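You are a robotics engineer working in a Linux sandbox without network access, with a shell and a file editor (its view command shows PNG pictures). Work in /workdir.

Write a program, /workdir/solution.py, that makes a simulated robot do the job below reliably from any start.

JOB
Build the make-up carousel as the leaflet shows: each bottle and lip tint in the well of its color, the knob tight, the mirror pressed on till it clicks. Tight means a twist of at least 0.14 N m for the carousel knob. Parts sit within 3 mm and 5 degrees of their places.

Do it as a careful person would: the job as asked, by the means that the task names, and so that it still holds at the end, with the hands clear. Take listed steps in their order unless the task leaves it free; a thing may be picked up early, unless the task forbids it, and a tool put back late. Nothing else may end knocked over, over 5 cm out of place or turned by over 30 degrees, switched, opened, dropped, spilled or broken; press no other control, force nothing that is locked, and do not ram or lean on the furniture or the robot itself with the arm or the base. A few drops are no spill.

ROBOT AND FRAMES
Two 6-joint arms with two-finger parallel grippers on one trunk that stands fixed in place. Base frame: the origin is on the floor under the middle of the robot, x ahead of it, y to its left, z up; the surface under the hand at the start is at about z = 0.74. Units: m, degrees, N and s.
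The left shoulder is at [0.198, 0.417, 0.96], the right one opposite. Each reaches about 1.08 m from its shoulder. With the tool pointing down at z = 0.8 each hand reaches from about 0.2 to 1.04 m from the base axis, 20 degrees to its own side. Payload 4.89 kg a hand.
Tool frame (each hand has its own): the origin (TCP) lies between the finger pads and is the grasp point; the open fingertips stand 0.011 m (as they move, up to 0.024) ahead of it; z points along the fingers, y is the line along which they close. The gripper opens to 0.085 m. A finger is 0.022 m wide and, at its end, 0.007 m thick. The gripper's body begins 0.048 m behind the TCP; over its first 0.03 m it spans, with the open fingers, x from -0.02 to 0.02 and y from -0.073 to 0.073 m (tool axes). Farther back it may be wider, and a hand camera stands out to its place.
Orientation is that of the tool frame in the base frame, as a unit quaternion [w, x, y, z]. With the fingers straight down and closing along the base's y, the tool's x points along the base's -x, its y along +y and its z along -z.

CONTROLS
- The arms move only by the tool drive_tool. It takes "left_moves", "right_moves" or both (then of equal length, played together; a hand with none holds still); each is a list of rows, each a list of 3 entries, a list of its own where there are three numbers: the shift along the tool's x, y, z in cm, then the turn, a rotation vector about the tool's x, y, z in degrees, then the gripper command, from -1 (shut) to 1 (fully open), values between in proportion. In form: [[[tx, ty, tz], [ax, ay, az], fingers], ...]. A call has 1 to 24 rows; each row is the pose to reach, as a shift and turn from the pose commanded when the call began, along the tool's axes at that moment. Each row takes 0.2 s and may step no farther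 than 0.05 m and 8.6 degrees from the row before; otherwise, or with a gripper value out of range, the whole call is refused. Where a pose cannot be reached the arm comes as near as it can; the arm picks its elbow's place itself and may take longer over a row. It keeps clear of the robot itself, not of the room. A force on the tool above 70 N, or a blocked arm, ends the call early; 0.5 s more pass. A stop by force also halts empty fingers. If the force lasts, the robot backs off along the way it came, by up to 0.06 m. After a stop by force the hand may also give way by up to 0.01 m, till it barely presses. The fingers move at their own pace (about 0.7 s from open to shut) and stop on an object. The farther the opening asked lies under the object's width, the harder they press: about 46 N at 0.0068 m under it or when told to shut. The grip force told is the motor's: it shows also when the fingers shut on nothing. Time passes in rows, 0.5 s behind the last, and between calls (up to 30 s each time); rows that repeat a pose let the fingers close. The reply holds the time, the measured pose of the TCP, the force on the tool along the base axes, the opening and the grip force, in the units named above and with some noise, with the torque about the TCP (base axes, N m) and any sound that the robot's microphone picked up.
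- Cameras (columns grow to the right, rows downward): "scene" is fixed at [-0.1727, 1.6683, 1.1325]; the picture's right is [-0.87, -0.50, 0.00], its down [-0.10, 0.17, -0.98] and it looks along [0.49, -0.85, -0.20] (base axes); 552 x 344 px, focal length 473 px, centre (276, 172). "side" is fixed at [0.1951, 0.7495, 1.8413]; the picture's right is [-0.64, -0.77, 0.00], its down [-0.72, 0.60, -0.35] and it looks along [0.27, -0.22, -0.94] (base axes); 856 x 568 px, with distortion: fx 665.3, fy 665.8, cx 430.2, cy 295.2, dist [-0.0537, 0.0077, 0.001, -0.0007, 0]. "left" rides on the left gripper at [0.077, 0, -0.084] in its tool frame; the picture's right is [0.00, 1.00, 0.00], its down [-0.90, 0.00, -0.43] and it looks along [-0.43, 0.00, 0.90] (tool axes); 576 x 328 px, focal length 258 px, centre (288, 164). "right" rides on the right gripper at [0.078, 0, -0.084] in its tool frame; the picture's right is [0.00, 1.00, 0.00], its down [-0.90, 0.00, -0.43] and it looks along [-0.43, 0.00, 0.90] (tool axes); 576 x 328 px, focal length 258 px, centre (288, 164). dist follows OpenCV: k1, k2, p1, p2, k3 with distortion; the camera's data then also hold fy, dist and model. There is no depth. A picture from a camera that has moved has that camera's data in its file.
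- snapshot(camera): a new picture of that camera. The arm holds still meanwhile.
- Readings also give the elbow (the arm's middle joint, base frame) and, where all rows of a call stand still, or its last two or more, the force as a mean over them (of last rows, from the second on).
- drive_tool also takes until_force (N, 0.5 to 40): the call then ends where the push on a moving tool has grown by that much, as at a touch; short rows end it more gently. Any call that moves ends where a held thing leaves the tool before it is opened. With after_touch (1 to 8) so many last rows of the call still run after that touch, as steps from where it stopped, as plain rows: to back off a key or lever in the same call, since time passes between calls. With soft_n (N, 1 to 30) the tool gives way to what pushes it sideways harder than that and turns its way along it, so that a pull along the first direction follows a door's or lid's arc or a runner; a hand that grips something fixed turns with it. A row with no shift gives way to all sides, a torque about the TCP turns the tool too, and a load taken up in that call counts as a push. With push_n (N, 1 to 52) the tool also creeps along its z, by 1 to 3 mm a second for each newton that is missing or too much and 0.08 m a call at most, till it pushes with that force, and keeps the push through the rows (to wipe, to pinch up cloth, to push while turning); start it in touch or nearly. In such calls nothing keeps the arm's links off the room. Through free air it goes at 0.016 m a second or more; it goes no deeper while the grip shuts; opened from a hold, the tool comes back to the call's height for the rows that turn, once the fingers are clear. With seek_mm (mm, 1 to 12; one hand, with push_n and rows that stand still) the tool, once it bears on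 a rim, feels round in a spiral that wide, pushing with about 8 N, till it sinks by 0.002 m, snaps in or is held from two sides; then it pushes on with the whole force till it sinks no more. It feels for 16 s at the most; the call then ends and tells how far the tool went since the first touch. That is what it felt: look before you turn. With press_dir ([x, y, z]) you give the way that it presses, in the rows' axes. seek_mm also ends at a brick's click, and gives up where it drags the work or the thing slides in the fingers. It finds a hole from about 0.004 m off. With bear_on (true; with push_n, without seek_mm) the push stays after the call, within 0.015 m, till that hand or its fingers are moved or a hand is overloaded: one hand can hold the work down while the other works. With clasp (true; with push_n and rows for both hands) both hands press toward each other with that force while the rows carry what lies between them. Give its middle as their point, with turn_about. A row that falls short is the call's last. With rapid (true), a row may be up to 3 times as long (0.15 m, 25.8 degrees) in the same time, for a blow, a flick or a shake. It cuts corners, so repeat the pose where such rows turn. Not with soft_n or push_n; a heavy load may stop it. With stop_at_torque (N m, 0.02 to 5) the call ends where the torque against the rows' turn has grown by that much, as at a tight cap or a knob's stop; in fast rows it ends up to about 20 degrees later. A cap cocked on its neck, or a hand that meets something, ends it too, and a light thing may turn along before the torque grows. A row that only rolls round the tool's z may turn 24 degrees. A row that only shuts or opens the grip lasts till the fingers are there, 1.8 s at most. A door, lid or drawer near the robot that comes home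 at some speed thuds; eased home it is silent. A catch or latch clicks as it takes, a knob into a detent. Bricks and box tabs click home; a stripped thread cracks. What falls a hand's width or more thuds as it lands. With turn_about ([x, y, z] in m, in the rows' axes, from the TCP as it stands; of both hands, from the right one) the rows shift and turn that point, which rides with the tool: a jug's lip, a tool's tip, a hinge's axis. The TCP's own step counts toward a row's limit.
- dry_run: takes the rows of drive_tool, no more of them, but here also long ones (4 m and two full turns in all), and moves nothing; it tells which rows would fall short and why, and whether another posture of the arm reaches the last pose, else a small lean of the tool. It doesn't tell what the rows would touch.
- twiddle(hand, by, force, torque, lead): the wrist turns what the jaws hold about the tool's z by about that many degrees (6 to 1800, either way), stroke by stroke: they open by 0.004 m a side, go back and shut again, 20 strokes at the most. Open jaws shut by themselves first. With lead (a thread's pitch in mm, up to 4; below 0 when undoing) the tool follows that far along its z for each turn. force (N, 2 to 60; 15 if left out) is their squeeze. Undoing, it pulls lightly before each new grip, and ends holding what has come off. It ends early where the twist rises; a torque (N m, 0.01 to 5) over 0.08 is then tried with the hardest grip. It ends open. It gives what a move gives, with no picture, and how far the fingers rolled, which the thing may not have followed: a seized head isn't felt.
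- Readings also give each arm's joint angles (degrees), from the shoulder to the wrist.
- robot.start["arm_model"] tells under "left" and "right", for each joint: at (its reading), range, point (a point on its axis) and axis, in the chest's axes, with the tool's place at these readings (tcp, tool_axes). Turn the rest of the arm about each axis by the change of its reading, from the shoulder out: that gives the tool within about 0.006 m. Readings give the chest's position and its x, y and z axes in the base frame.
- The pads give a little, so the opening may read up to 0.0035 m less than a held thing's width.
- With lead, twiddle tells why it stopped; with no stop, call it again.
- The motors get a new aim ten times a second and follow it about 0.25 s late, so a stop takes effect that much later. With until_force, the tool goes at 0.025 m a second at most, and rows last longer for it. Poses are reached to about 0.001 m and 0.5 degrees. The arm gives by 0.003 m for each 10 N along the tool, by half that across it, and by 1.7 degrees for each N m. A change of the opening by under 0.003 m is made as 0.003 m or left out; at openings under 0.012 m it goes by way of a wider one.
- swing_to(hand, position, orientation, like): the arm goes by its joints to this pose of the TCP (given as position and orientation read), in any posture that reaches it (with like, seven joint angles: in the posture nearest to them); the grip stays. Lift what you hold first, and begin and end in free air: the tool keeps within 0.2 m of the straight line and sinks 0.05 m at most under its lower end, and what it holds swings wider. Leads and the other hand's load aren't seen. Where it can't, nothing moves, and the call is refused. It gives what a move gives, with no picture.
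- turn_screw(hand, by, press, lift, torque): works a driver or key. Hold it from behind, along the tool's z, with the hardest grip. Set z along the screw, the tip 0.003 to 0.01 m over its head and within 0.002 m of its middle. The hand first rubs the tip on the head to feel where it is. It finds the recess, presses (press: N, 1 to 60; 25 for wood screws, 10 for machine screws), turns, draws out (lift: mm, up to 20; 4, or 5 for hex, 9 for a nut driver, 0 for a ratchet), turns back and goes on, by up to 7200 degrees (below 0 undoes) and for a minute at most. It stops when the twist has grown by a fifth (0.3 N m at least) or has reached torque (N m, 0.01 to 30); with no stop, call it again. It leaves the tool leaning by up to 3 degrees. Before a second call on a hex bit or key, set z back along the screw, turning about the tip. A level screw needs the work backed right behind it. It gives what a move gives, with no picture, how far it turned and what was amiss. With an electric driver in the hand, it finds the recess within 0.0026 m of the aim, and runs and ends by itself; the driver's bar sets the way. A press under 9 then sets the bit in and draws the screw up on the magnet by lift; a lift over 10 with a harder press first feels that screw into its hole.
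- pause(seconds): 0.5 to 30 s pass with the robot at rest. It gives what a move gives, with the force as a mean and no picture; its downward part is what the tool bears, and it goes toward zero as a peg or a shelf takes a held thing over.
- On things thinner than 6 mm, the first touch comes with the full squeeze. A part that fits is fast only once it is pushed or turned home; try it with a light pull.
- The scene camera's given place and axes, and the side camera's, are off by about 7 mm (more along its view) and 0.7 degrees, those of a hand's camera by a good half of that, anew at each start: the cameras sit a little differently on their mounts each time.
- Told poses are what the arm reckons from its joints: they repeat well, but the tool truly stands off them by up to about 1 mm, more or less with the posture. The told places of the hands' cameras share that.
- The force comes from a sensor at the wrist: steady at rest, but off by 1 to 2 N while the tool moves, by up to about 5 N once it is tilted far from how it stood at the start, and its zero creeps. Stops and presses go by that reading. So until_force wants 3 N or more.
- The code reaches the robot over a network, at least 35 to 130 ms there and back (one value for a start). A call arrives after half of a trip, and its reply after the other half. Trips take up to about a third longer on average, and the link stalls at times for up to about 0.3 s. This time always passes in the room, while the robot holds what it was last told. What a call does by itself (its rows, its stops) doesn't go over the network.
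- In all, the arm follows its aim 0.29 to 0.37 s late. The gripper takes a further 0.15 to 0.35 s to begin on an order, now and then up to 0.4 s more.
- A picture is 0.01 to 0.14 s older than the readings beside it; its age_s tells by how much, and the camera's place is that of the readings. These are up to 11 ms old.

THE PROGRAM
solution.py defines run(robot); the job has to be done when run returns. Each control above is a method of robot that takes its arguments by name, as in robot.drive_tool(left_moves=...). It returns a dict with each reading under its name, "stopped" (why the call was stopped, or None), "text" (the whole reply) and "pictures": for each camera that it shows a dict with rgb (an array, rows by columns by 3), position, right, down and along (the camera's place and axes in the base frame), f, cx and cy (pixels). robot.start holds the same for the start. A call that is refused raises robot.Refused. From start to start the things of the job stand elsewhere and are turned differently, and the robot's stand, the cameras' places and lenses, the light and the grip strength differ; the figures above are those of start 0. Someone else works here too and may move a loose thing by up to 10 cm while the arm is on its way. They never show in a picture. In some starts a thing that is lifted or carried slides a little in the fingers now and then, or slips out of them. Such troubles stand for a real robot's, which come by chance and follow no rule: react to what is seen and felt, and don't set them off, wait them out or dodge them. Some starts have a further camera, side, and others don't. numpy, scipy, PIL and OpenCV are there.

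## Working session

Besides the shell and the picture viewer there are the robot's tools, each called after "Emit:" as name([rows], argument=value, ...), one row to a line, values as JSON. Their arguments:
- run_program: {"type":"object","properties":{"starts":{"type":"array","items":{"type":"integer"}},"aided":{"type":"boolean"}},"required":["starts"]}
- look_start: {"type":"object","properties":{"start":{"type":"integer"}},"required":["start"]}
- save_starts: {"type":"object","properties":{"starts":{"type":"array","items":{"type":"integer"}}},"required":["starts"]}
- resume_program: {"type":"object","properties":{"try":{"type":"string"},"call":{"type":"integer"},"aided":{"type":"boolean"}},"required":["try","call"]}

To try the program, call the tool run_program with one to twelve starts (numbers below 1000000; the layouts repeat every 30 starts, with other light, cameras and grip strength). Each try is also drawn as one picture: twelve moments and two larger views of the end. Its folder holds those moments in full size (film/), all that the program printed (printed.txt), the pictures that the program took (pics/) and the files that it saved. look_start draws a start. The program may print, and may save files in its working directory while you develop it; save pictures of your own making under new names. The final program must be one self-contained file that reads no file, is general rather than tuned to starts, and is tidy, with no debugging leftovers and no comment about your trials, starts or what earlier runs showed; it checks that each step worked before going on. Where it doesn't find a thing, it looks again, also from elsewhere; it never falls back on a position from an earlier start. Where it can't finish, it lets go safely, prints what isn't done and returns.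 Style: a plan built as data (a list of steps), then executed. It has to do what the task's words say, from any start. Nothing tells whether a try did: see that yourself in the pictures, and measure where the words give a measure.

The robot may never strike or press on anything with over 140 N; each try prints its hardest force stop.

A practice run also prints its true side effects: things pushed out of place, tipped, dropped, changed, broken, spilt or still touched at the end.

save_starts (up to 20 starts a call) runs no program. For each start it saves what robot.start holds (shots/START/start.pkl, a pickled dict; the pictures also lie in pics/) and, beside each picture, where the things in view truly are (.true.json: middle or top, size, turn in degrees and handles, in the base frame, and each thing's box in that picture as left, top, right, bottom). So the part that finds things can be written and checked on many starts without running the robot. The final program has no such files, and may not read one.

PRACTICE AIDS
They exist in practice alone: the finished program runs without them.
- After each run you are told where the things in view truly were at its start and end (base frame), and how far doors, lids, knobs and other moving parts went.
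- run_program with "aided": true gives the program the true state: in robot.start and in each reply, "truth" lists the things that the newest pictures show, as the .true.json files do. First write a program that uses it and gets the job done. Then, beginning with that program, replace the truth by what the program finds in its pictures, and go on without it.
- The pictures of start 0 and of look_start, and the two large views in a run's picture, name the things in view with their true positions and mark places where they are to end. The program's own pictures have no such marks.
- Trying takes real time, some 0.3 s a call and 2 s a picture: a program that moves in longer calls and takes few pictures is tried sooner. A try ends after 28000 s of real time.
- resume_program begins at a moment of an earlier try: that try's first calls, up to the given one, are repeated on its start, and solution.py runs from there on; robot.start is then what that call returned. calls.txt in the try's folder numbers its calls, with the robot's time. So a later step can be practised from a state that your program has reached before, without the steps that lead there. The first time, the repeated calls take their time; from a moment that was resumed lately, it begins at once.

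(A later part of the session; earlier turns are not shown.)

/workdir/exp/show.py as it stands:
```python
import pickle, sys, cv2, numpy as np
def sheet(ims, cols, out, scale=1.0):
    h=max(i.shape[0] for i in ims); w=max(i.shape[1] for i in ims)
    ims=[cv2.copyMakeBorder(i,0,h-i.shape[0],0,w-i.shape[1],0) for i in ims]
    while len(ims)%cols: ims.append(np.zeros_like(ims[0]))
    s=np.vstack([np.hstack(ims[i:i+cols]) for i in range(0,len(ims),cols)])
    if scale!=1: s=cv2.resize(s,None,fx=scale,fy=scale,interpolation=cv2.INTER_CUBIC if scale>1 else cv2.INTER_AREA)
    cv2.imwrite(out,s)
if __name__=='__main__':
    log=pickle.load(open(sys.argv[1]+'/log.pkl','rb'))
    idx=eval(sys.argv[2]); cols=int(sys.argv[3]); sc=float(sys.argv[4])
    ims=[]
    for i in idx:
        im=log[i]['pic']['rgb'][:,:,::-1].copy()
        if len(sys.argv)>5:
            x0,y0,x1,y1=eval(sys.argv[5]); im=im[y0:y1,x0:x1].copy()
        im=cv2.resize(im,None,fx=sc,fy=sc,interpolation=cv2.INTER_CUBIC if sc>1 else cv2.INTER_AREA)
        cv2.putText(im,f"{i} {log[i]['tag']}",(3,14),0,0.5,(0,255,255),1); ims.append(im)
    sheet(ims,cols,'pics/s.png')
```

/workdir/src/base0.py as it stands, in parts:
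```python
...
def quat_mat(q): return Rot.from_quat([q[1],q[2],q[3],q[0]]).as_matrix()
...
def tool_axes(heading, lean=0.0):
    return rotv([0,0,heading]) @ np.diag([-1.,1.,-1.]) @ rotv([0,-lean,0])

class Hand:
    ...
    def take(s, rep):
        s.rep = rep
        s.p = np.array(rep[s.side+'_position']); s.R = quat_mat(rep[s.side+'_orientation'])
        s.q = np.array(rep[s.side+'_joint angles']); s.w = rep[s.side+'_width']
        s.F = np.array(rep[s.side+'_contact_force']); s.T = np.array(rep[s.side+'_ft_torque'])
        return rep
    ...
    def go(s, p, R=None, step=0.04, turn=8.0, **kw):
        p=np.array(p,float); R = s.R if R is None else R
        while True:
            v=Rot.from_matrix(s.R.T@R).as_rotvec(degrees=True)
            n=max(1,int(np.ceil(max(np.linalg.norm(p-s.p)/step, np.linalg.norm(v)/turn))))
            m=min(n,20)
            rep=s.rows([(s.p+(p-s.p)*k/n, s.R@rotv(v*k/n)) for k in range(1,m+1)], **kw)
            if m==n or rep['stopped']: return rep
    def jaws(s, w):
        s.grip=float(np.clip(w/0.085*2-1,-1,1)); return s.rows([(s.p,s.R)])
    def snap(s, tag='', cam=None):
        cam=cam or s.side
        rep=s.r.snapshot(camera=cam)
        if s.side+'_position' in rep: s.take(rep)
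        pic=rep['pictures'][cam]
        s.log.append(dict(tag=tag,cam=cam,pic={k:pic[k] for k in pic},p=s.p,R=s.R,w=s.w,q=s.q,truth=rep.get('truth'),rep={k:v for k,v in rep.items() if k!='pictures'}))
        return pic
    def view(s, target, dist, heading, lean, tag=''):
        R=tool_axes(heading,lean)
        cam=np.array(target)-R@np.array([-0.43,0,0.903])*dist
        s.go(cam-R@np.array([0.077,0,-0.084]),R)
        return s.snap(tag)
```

View /workdir/pics/a.png

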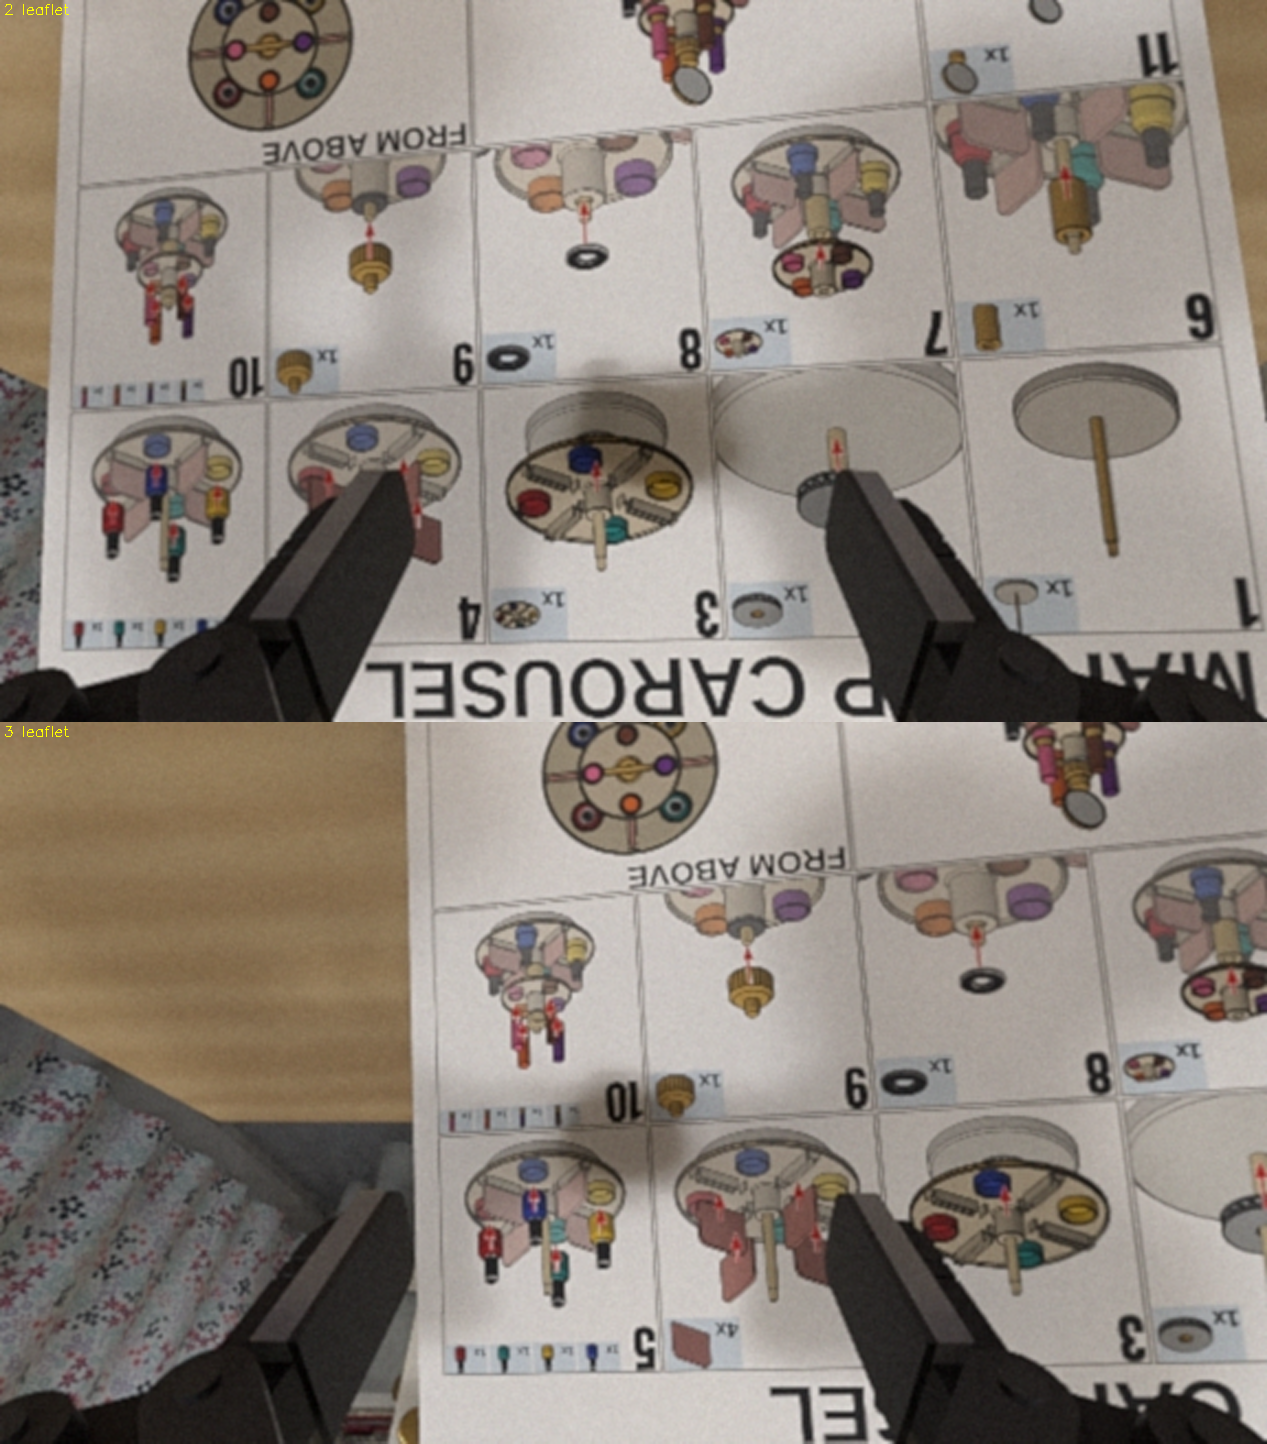

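View /workdir/pics/s.png

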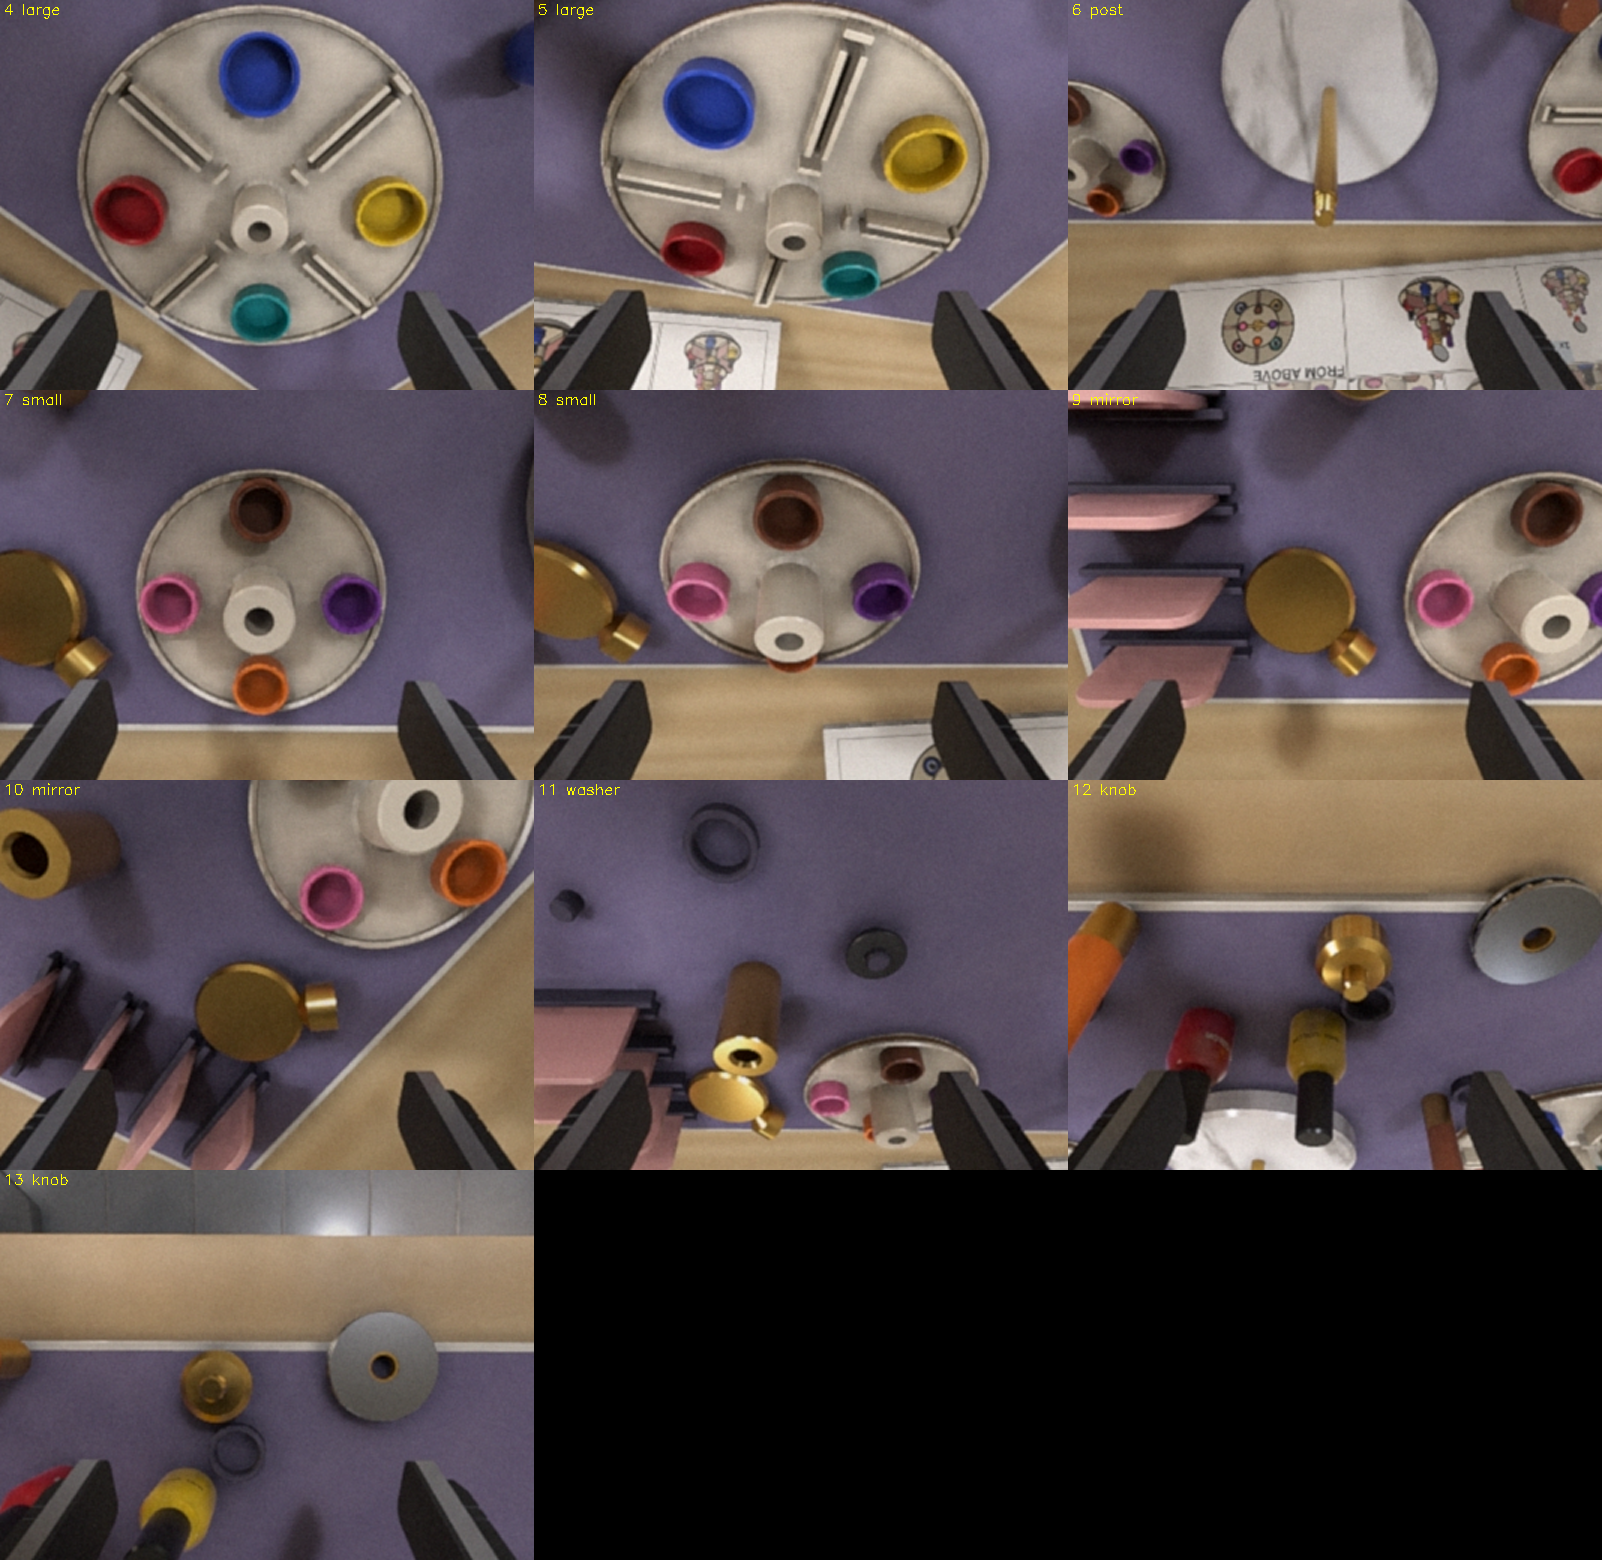

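```bash
cd /workdir
cat > src/kin0.py <<'EOF'
class Kin:
    def __init__(s, start, side):
        m=start['arm_model'][side]; pts=np.array(m['point'])+start['chest position']
        s.base=pts[0]; s.sign=m['axis'][0][2]
        s.lo,s.hi=np.array(m['range']).T
    def solve(s,p,R,flip=1):
        W=p-0.242*R[:,2]-s.base; r=np.hypot(W[0],W[1])
        if r<0.135: return None
        az=np.arctan2(W[1],W[0])-s.sign*np.arcsin(0.134/r)
        rad=np.array([np.cos(az),np.sin(az),0]); left=np.array([-rad[1],rad[0],0]); lat=s.sign*left
        e=flip*np.cross(R[:,2],left); e/=np.linalg.norm(e)
        A=W-0.1*e; x,z=A@rad,A[2]
        c=(x*x+z*z-0.425**2-0.392**2)/(2*0.425*0.392)
        if abs(c)>1: return None
        q4=np.arccos(c); q2=np.arctan2(x,z)-np.arctan2(0.392*np.sin(q4),0.425+0.392*c)
        phi=np.arctan2(-e[2],e@rad)
        q6=flip*np.arccos(R[:,2]@lat)
        q7=s.sign*np.arctan2(-R[:,1]@e*-1, -R[:,0]@e)
        return np.degrees([s.sign*az,q2,0,q4,q2+q4-phi,q6,q7])
EOF
python3 - <<'EOF'
exec(open('src/base0.py').read()); exec(open('src/kin0.py').read())
st=pickle.load(open('shots/1/start.pkl','rb')); log=pickle.load(open('runs/004_start1/log.pkl','rb'))
K=Kin(st,'left')
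for l in log[:14:2]: print(l['q'], (K.solve(l['p'],l['R'])-l['q']).round(2))
K=Kin(st,'right'); print(st['right_joint angles'], K.solve(np.array(st['right_position']),quat_mat(st['right_orientation'])).round(1))
EOF
```

```text
[-23.   -0.6   0.  104.4 103.8  90.  -23.1] [-0.    0.02  0.    0.01  0.03  0.   -0.02]
[  9.2  61.4   0.   31.2 117.7  73.  -32. ] [ 0.02 -0.02  0.    0.1   0.07 -0.01 -0.03]
[-1.8 66.5  0.  28.  94.6 90.2 -1.8] [-0.03 -0.02  0.    0.07 -0.04  0.03  0.08]
[  8.4  35.8   0.   73.1 116.8  84.2 -36.2] [-0.01  0.01  0.    0.05  0.05 -0.06  0.05]
[ 21.   38.5   0.   94.9 151.8  82.3 -22.8] [-0.03 -0.06  0.    0.05  0.03 -0.03  0.02]
[ 30.8  43.    0.   76.4 119.3  89.8 -69.4] [ 0.01 -0.03  0.    0.08  0.08 -0.02 -0.02]
[-10.   27.7   0.  112.4 152.1  73.7 -53.3] [-0.03  0.06  0.    0.01  0.03 -0.02 -0.01]
[23.4, 17.2, 0.0, 89.9, 107.2, 89.9, 23.4] [ 23.4  17.2   0.   90.  107.2  89.9  23.4]
```

```bash
cd /workdir; cat > exp/e2.py <<'EOF'
def run(robot):
    log=[]; L=Hand(robot,'left',log); Rr=Hand(robot,'right',log)
    Rr.go([0.5,-0.4,1.15]); Rr.go(Rr.p,tool_axes(80,0)); 
    L.go([0.5,0.15,1.1],tool_axes(-10,0))
    T=np.array([0.5,0.15,1.17])
    def v(tag,d=0.26):
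        Rr.view(T,d,80,64.5,tag); L.take(Rr.rep); log[-1].update(Lp=L.p,LR=L.R,Lw=L.w)
    v('side open')
    L.jaws(0.026); v('side 26')
    L.go(L.p,tool_axes(80+180-360,0)); v('back 26')
    L.jaws(0.048); v('back 48')
    L.jaws(0.085); v('back 85')
    L.jaws(0.0); v('back 0')
    L.go(L.p,tool_axes(-10,0)); L.go(L.p,tool_axes(80,0)); L.jaws(0.03); v('front 30')
    for w in (0.085,0.06,0.04,0.02,0.012,0.0):
        L.jaws(w); L.snap('w%.3f'%w); print(w,L.w)
    L.jaws(0.085)
    L.go(L.p,tool_axes(0,0))
    # settling
    p0=L.p+[0,0.08,0]; L.go(p0)
    for i in range(4):
        pic=L.snap('settle'); print(L.p,pic['position'],pic['age_s']); log.pop()
    L.take(robot.pause(seconds=0.5)); print(L.p, L.F, L.T)
    L.take(robot.pause(seconds=0.5)); print(L.p, L.F, L.T)
    def dry(H,p,R):
        rows=[[list(H.R.T@(p-H.p)*100), list(Rot.from_matrix(H.R.T@R).as_rotvec(degrees=True)), H.grip]]
        t=time.time(); r=robot.dry_run(**{H.side+'_moves':rows}); return r,time.time()-t
    for p,R in [([0.3,0.42,0.8],tool_axes(0,0)),([0.24,0.42,0.77],tool_axes(0,0)),([0.2,0.42,0.77],tool_axes(0,-45)),([1.1,0.42,0.8],tool_axes(0,0))]:
        print(p,dry(L,np.array(p),R))
    pickle.dump(log,open('log.pkl','wb'))
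EOF
cat src/base0.py exp/e2.py > solution.py
```

```text
(no output)
```

Emit:
run_program(starts=[1])

```text
start 1: the program ran to its end; ended at 52 s after 50 calls; force stops 0; side effects: none; picture: runs/005_start1/film.png
truly, at the start (base frame, m): carousel foot middle [0.774, 0.16, 0.829], turned -135.0 degrees; turntable bearing middle [0.735, 0.388, 0.752], turned -163.0 degrees; large carousel tier middle [0.95, 0.315, 0.765], turned -135.0 degrees; carousel divider middle [0.509, -0.064, 0.773], turned -135.0 degrees; carousel divider middle [0.535, -0.089, 0.773], turned -135.0 degrees; carousel divider middle [0.56, -0.115, 0.773], turned -135.0 degrees; carousel divider middle [0.585, -0.14, 0.773], turned -135.0 degrees; red nail lacquer middle [0.675, 0.244, 0.779], turned 154.0 degrees; teal nail lacquer middle [0.887, 0.516, 0.779], turned 167.0 degrees; yellow nail lacquer middle [0.716, 0.283, 0.779], turned -133.0 degrees; blue nail lacquer middle [0.876, 0.439, 0.779], turned -135.0 degrees; carousel spacer middle [0.561, 0.006, 0.771], turned -160.0 degrees; small carousel tier middle [0.682, -0.003, 0.767], turned -135.0 degrees; pink lip tint middle [0.387, 0.017, 0.781], turned 138.0 degrees; orange lip tint middle [0.615, 0.273, 0.781], turned 146.0 degrees; purple lip tint middle [0.438, 0.074, 0.781], turned -111.0 degrees
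truly, at the end (base frame, m): carousel foot middle [0.774, 0.16, 0.829], turned -135.0 degrees; turntable bearing middle [0.735, 0.388, 0.752], turned -163.0 degrees; large carousel tier middle [0.95, 0.315, 0.765], turned -135.0 degrees; carousel divider middle [0.509, -0.064, 0.773], turned -135.0 degrees; carousel divider middle [0.535, -0.089, 0.773], turned -135.0 degrees; carousel divider middle [0.56, -0.115, 0.773], turned -135.0 degrees; carousel divider middle [0.585, -0.14, 0.773], turned -135.0 degrees; red nail lacquer middle [0.675, 0.244, 0.779], turned 154.0 degrees; teal nail lacquer middle [0.887, 0.516, 0.779], turned 167.0 degrees; yellow nail lacquer middle [0.716, 0.283, 0.779], turned -133.0 degrees; blue nail lacquer middle [0.876, 0.439, 0.779], turned -135.0 degrees; carousel spacer middle [0.561, 0.006, 0.771], turned -160.0 degrees; small carousel tier middle [0.682, -0.003, 0.767], turned -135.0 degrees; pink lip tint middle [0.387, 0.017, 0.781], turned 138.0 degrees; orange lip tint middle [0.615, 0.273, 0.781], turned 146.0 degrees; purple lip tint middle [0.438, 0.074, 0.781], turned -111.0 degrees
0.085 0.0851
0.06 0.0605
0.04 0.0405
0.02 0.0205
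0.012 0.0123
0.0 0.0
[0.5002 0.2302 1.1001] [0.4235 0.2305 1.185 ] 0.036
[0.5002 0.2302 1.1001] [0.4235 0.2303 1.1849] 0.039
[0.5002 0.2302 1.1001] [0.4233 0.2304 1.1849] 0.033
[0.5002 0.2302 1.1001] [0.4231 0.2305 1.185 ] 0.026
[0.4999 0.2301 1.1002] [ 0.  -0.1 -0.2] [0.02 0.01 0.  ]
[0.4999 0.2301 1.1002] [ 0.  -0.1 -0.4] [0.04 0.01 0.01]
[0.3, 0.42, 0.8] ({'stopped': None, 'text': "left hand would fall short: row 1 (row 1: the arm would meet the robot's body; short by 0.026 m and 0.0 degrees; no clear posture reaches the last pose from here; it does with the tool turned by [-11.0, 11.0, 0.0] degrees about the base axes)", 'left hand would fall short': "row 1 (row 1: the arm would meet the robot's body; short by 0.026 m and 0.0 degrees; no clear posture reaches the last pose from here; it does with the tool turned by [-11.0, 11.0, 0.0] degrees about the base axes)", 'pictures': {}}, 0.33043336868286133)
[0.24, 0.42, 0.77] ({'stopped': None, 'text': "left hand would fall short: row 1 (row 1: the arm would meet the robot's body; short by 0.095 m and 0.0 degrees; no clear posture reaches the last pose from here; it does with the tool turned by [-11.0, 11.0, 0.0] degrees about the base axes)", 'left hand would fall short': "row 1 (row 1: the arm would meet the robot's body; short by 0.095 m and 0.0 degrees; no clear posture reaches the last pose from here; it does with the tool turned by [-11.0, 11.0, 0.0] degrees about the base axes)", 'pictures': {}}, 0.11544442176818848)
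[0.2, 0.42, 0.77] ({'stopped': None, 'text': 'every row is in reach', 'every row is in reach': '', 'pictures': {}}, 0.09612536430358887)
[1.1, 0.42, 0.8] ({'stopped': None, 'text': 'left hand would fall short: row 1 (row 1: joint 3 at its end (1 is at the shoulder); short by 0.147 m and 0.0 degrees; no clear posture reaches the last pose from here)', 'left hand would fall short': 'row 1 (row 1: joint 3 at its end (1 is at the shoulder); short by 0.147 m and 0.0 degrees; no clear posture reaches the last pose from here)', 'pictures': {}}, 0.11665153503417969)
```

```bash
cd /workdir; cat > exp/g.py <<'EOF'
exec(open('src/base0.py').read())
from show import sheet
log=pickle.load(open('runs/005_start1/log.pkl','rb'))
def proj(pic,P):
    d=np.asarray(P)-pic['position']; z=d@pic['along']
    return np.stack([pic['cx']+pic['f']*(d@pic['right'])/z, pic['cy']+pic['f']*(d@pic['down'])/z],-1)
ims=[]; S=3
for i,ax in ((1,0),(2,1),(3,1),(5,1)):
    l=log[i]; pic=l['pic']; im=cv2.resize((255*(pic['rgb'][:,:,::-1]/255.)**0.6).astype(np.uint8),None,fx=S,fy=S,interpolation=cv2.INTER_CUBIC)
    for a in np.arange(-0.12,0.121,0.02):
        for z in np.arange(-0.18,0.041,0.02):
            q=np.zeros(3); q[ax]=a; q[2]=z
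            u=proj(pic,l['Lp']+l['LR']@q)*S
            cv2.circle(im,(int(u[0]),int(u[1])),2,(0,0,255) if abs(a)<1e-6 or abs(z)<1e-6 else (0,255,0),-1)
    im=im[::-1,::-1]
    ims.append(im[130:850,(288-130)*S:(288+130)*S] if ax==0 else im[130:850,(288-90)*S:(288+90)*S])
cv2.imwrite('pics/s.png',np.vstack([np.hstack(ims[:2]),np.hstack(ims[2:]+[np.zeros((720,240,3),np.uint8)])]))
EOF
PYTHONPATH=exp python3 exp/g.py
```

```text
Traceback (most recent call last):
  File "/workdir/exp/g.py", line 1, in <module>
    exec(open('src/base0.py').read())
    ~~~~^^^^^^^^^^^^^^^^^^^^^^^^^^^^^
  File "<string>", line 1, in <module>
ModuleNotFoundError: No module named 'cv2'
```

View /workdir/pics/s.png

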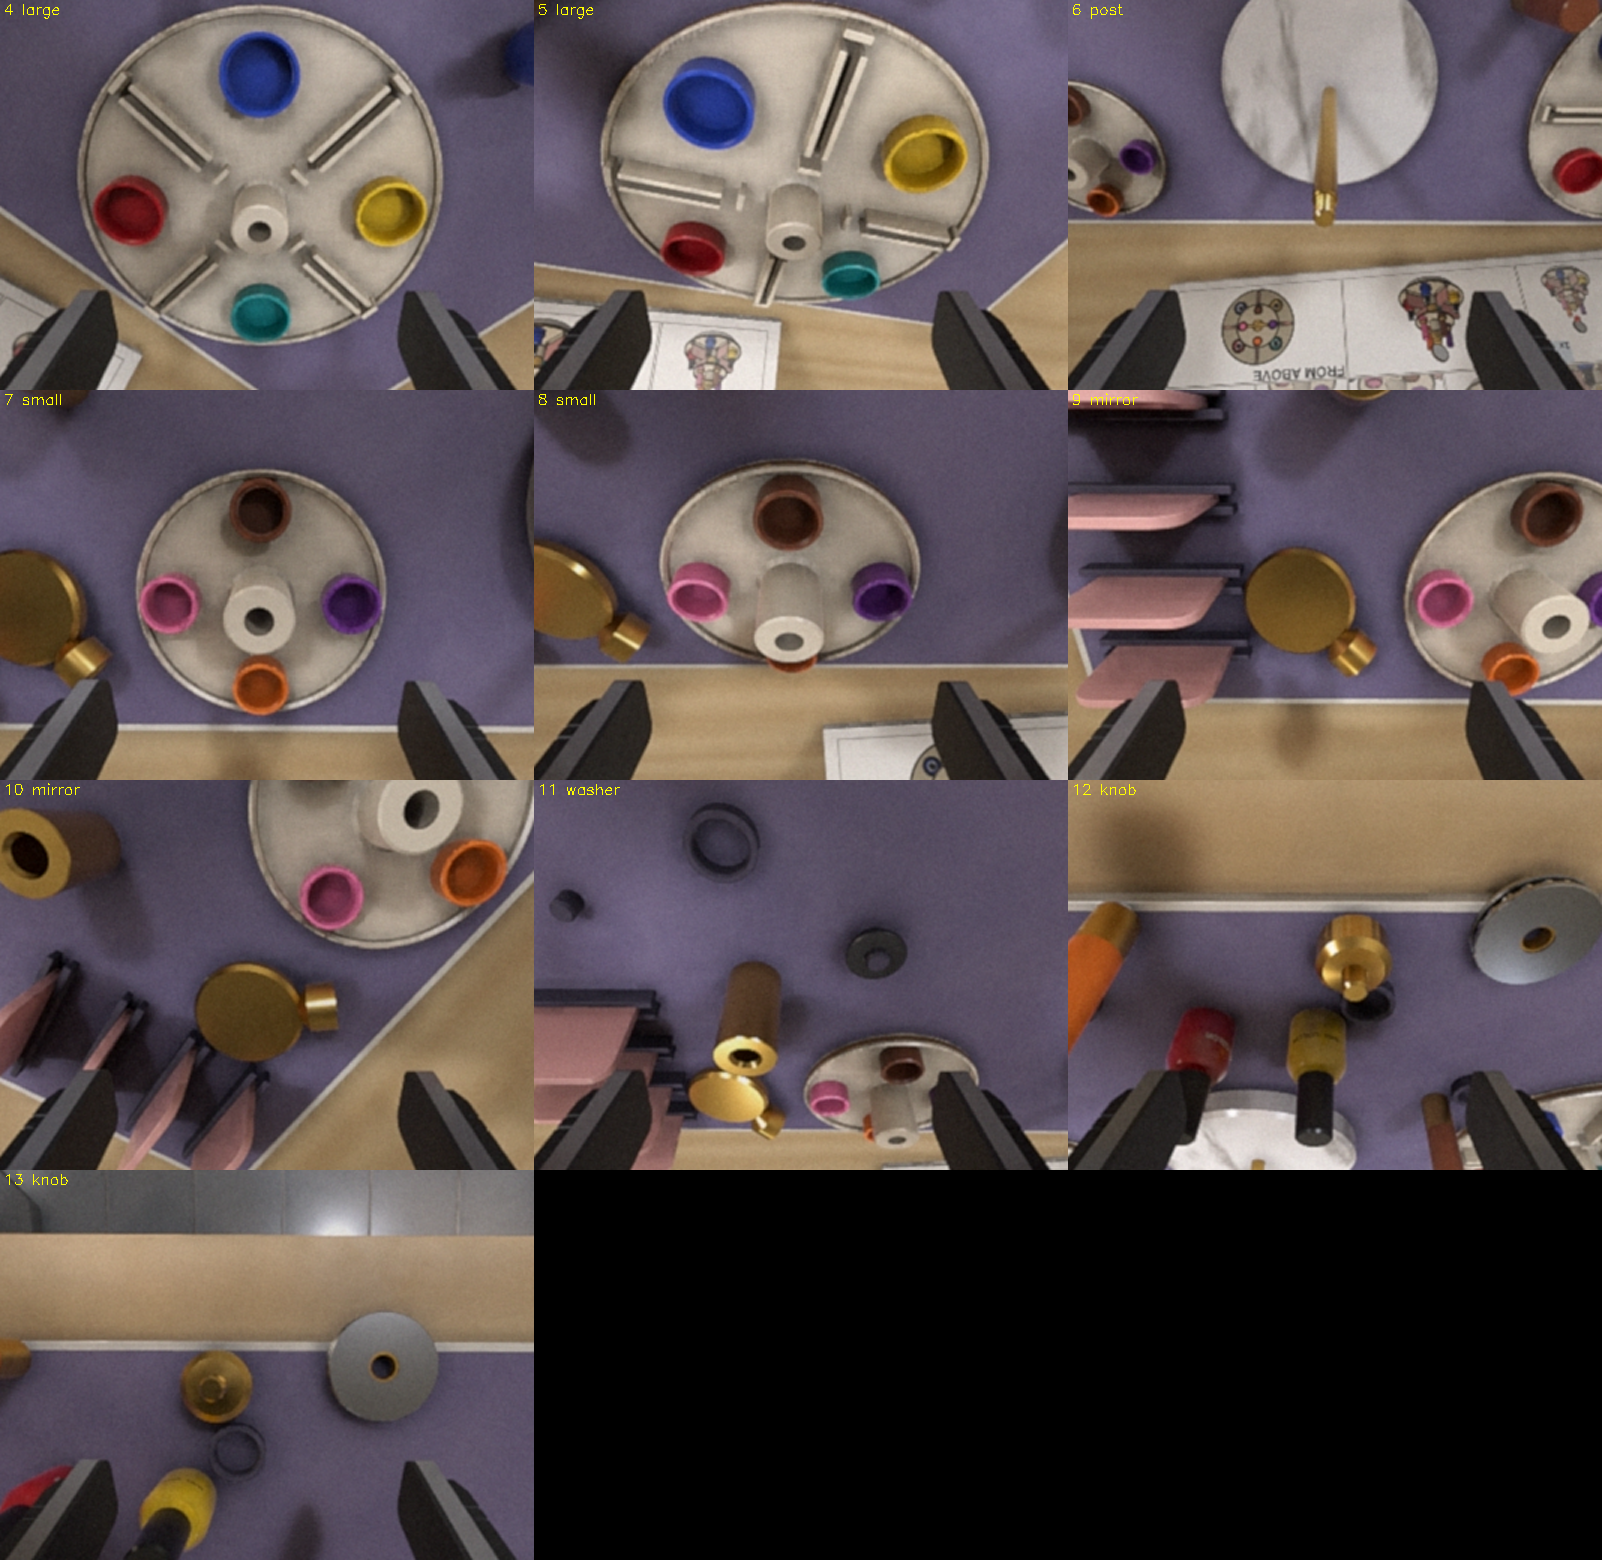

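```bash
cd /workdir; echo $PYTHONPATH; python3 exp/g.py && echo ok
```

```text
ok
```

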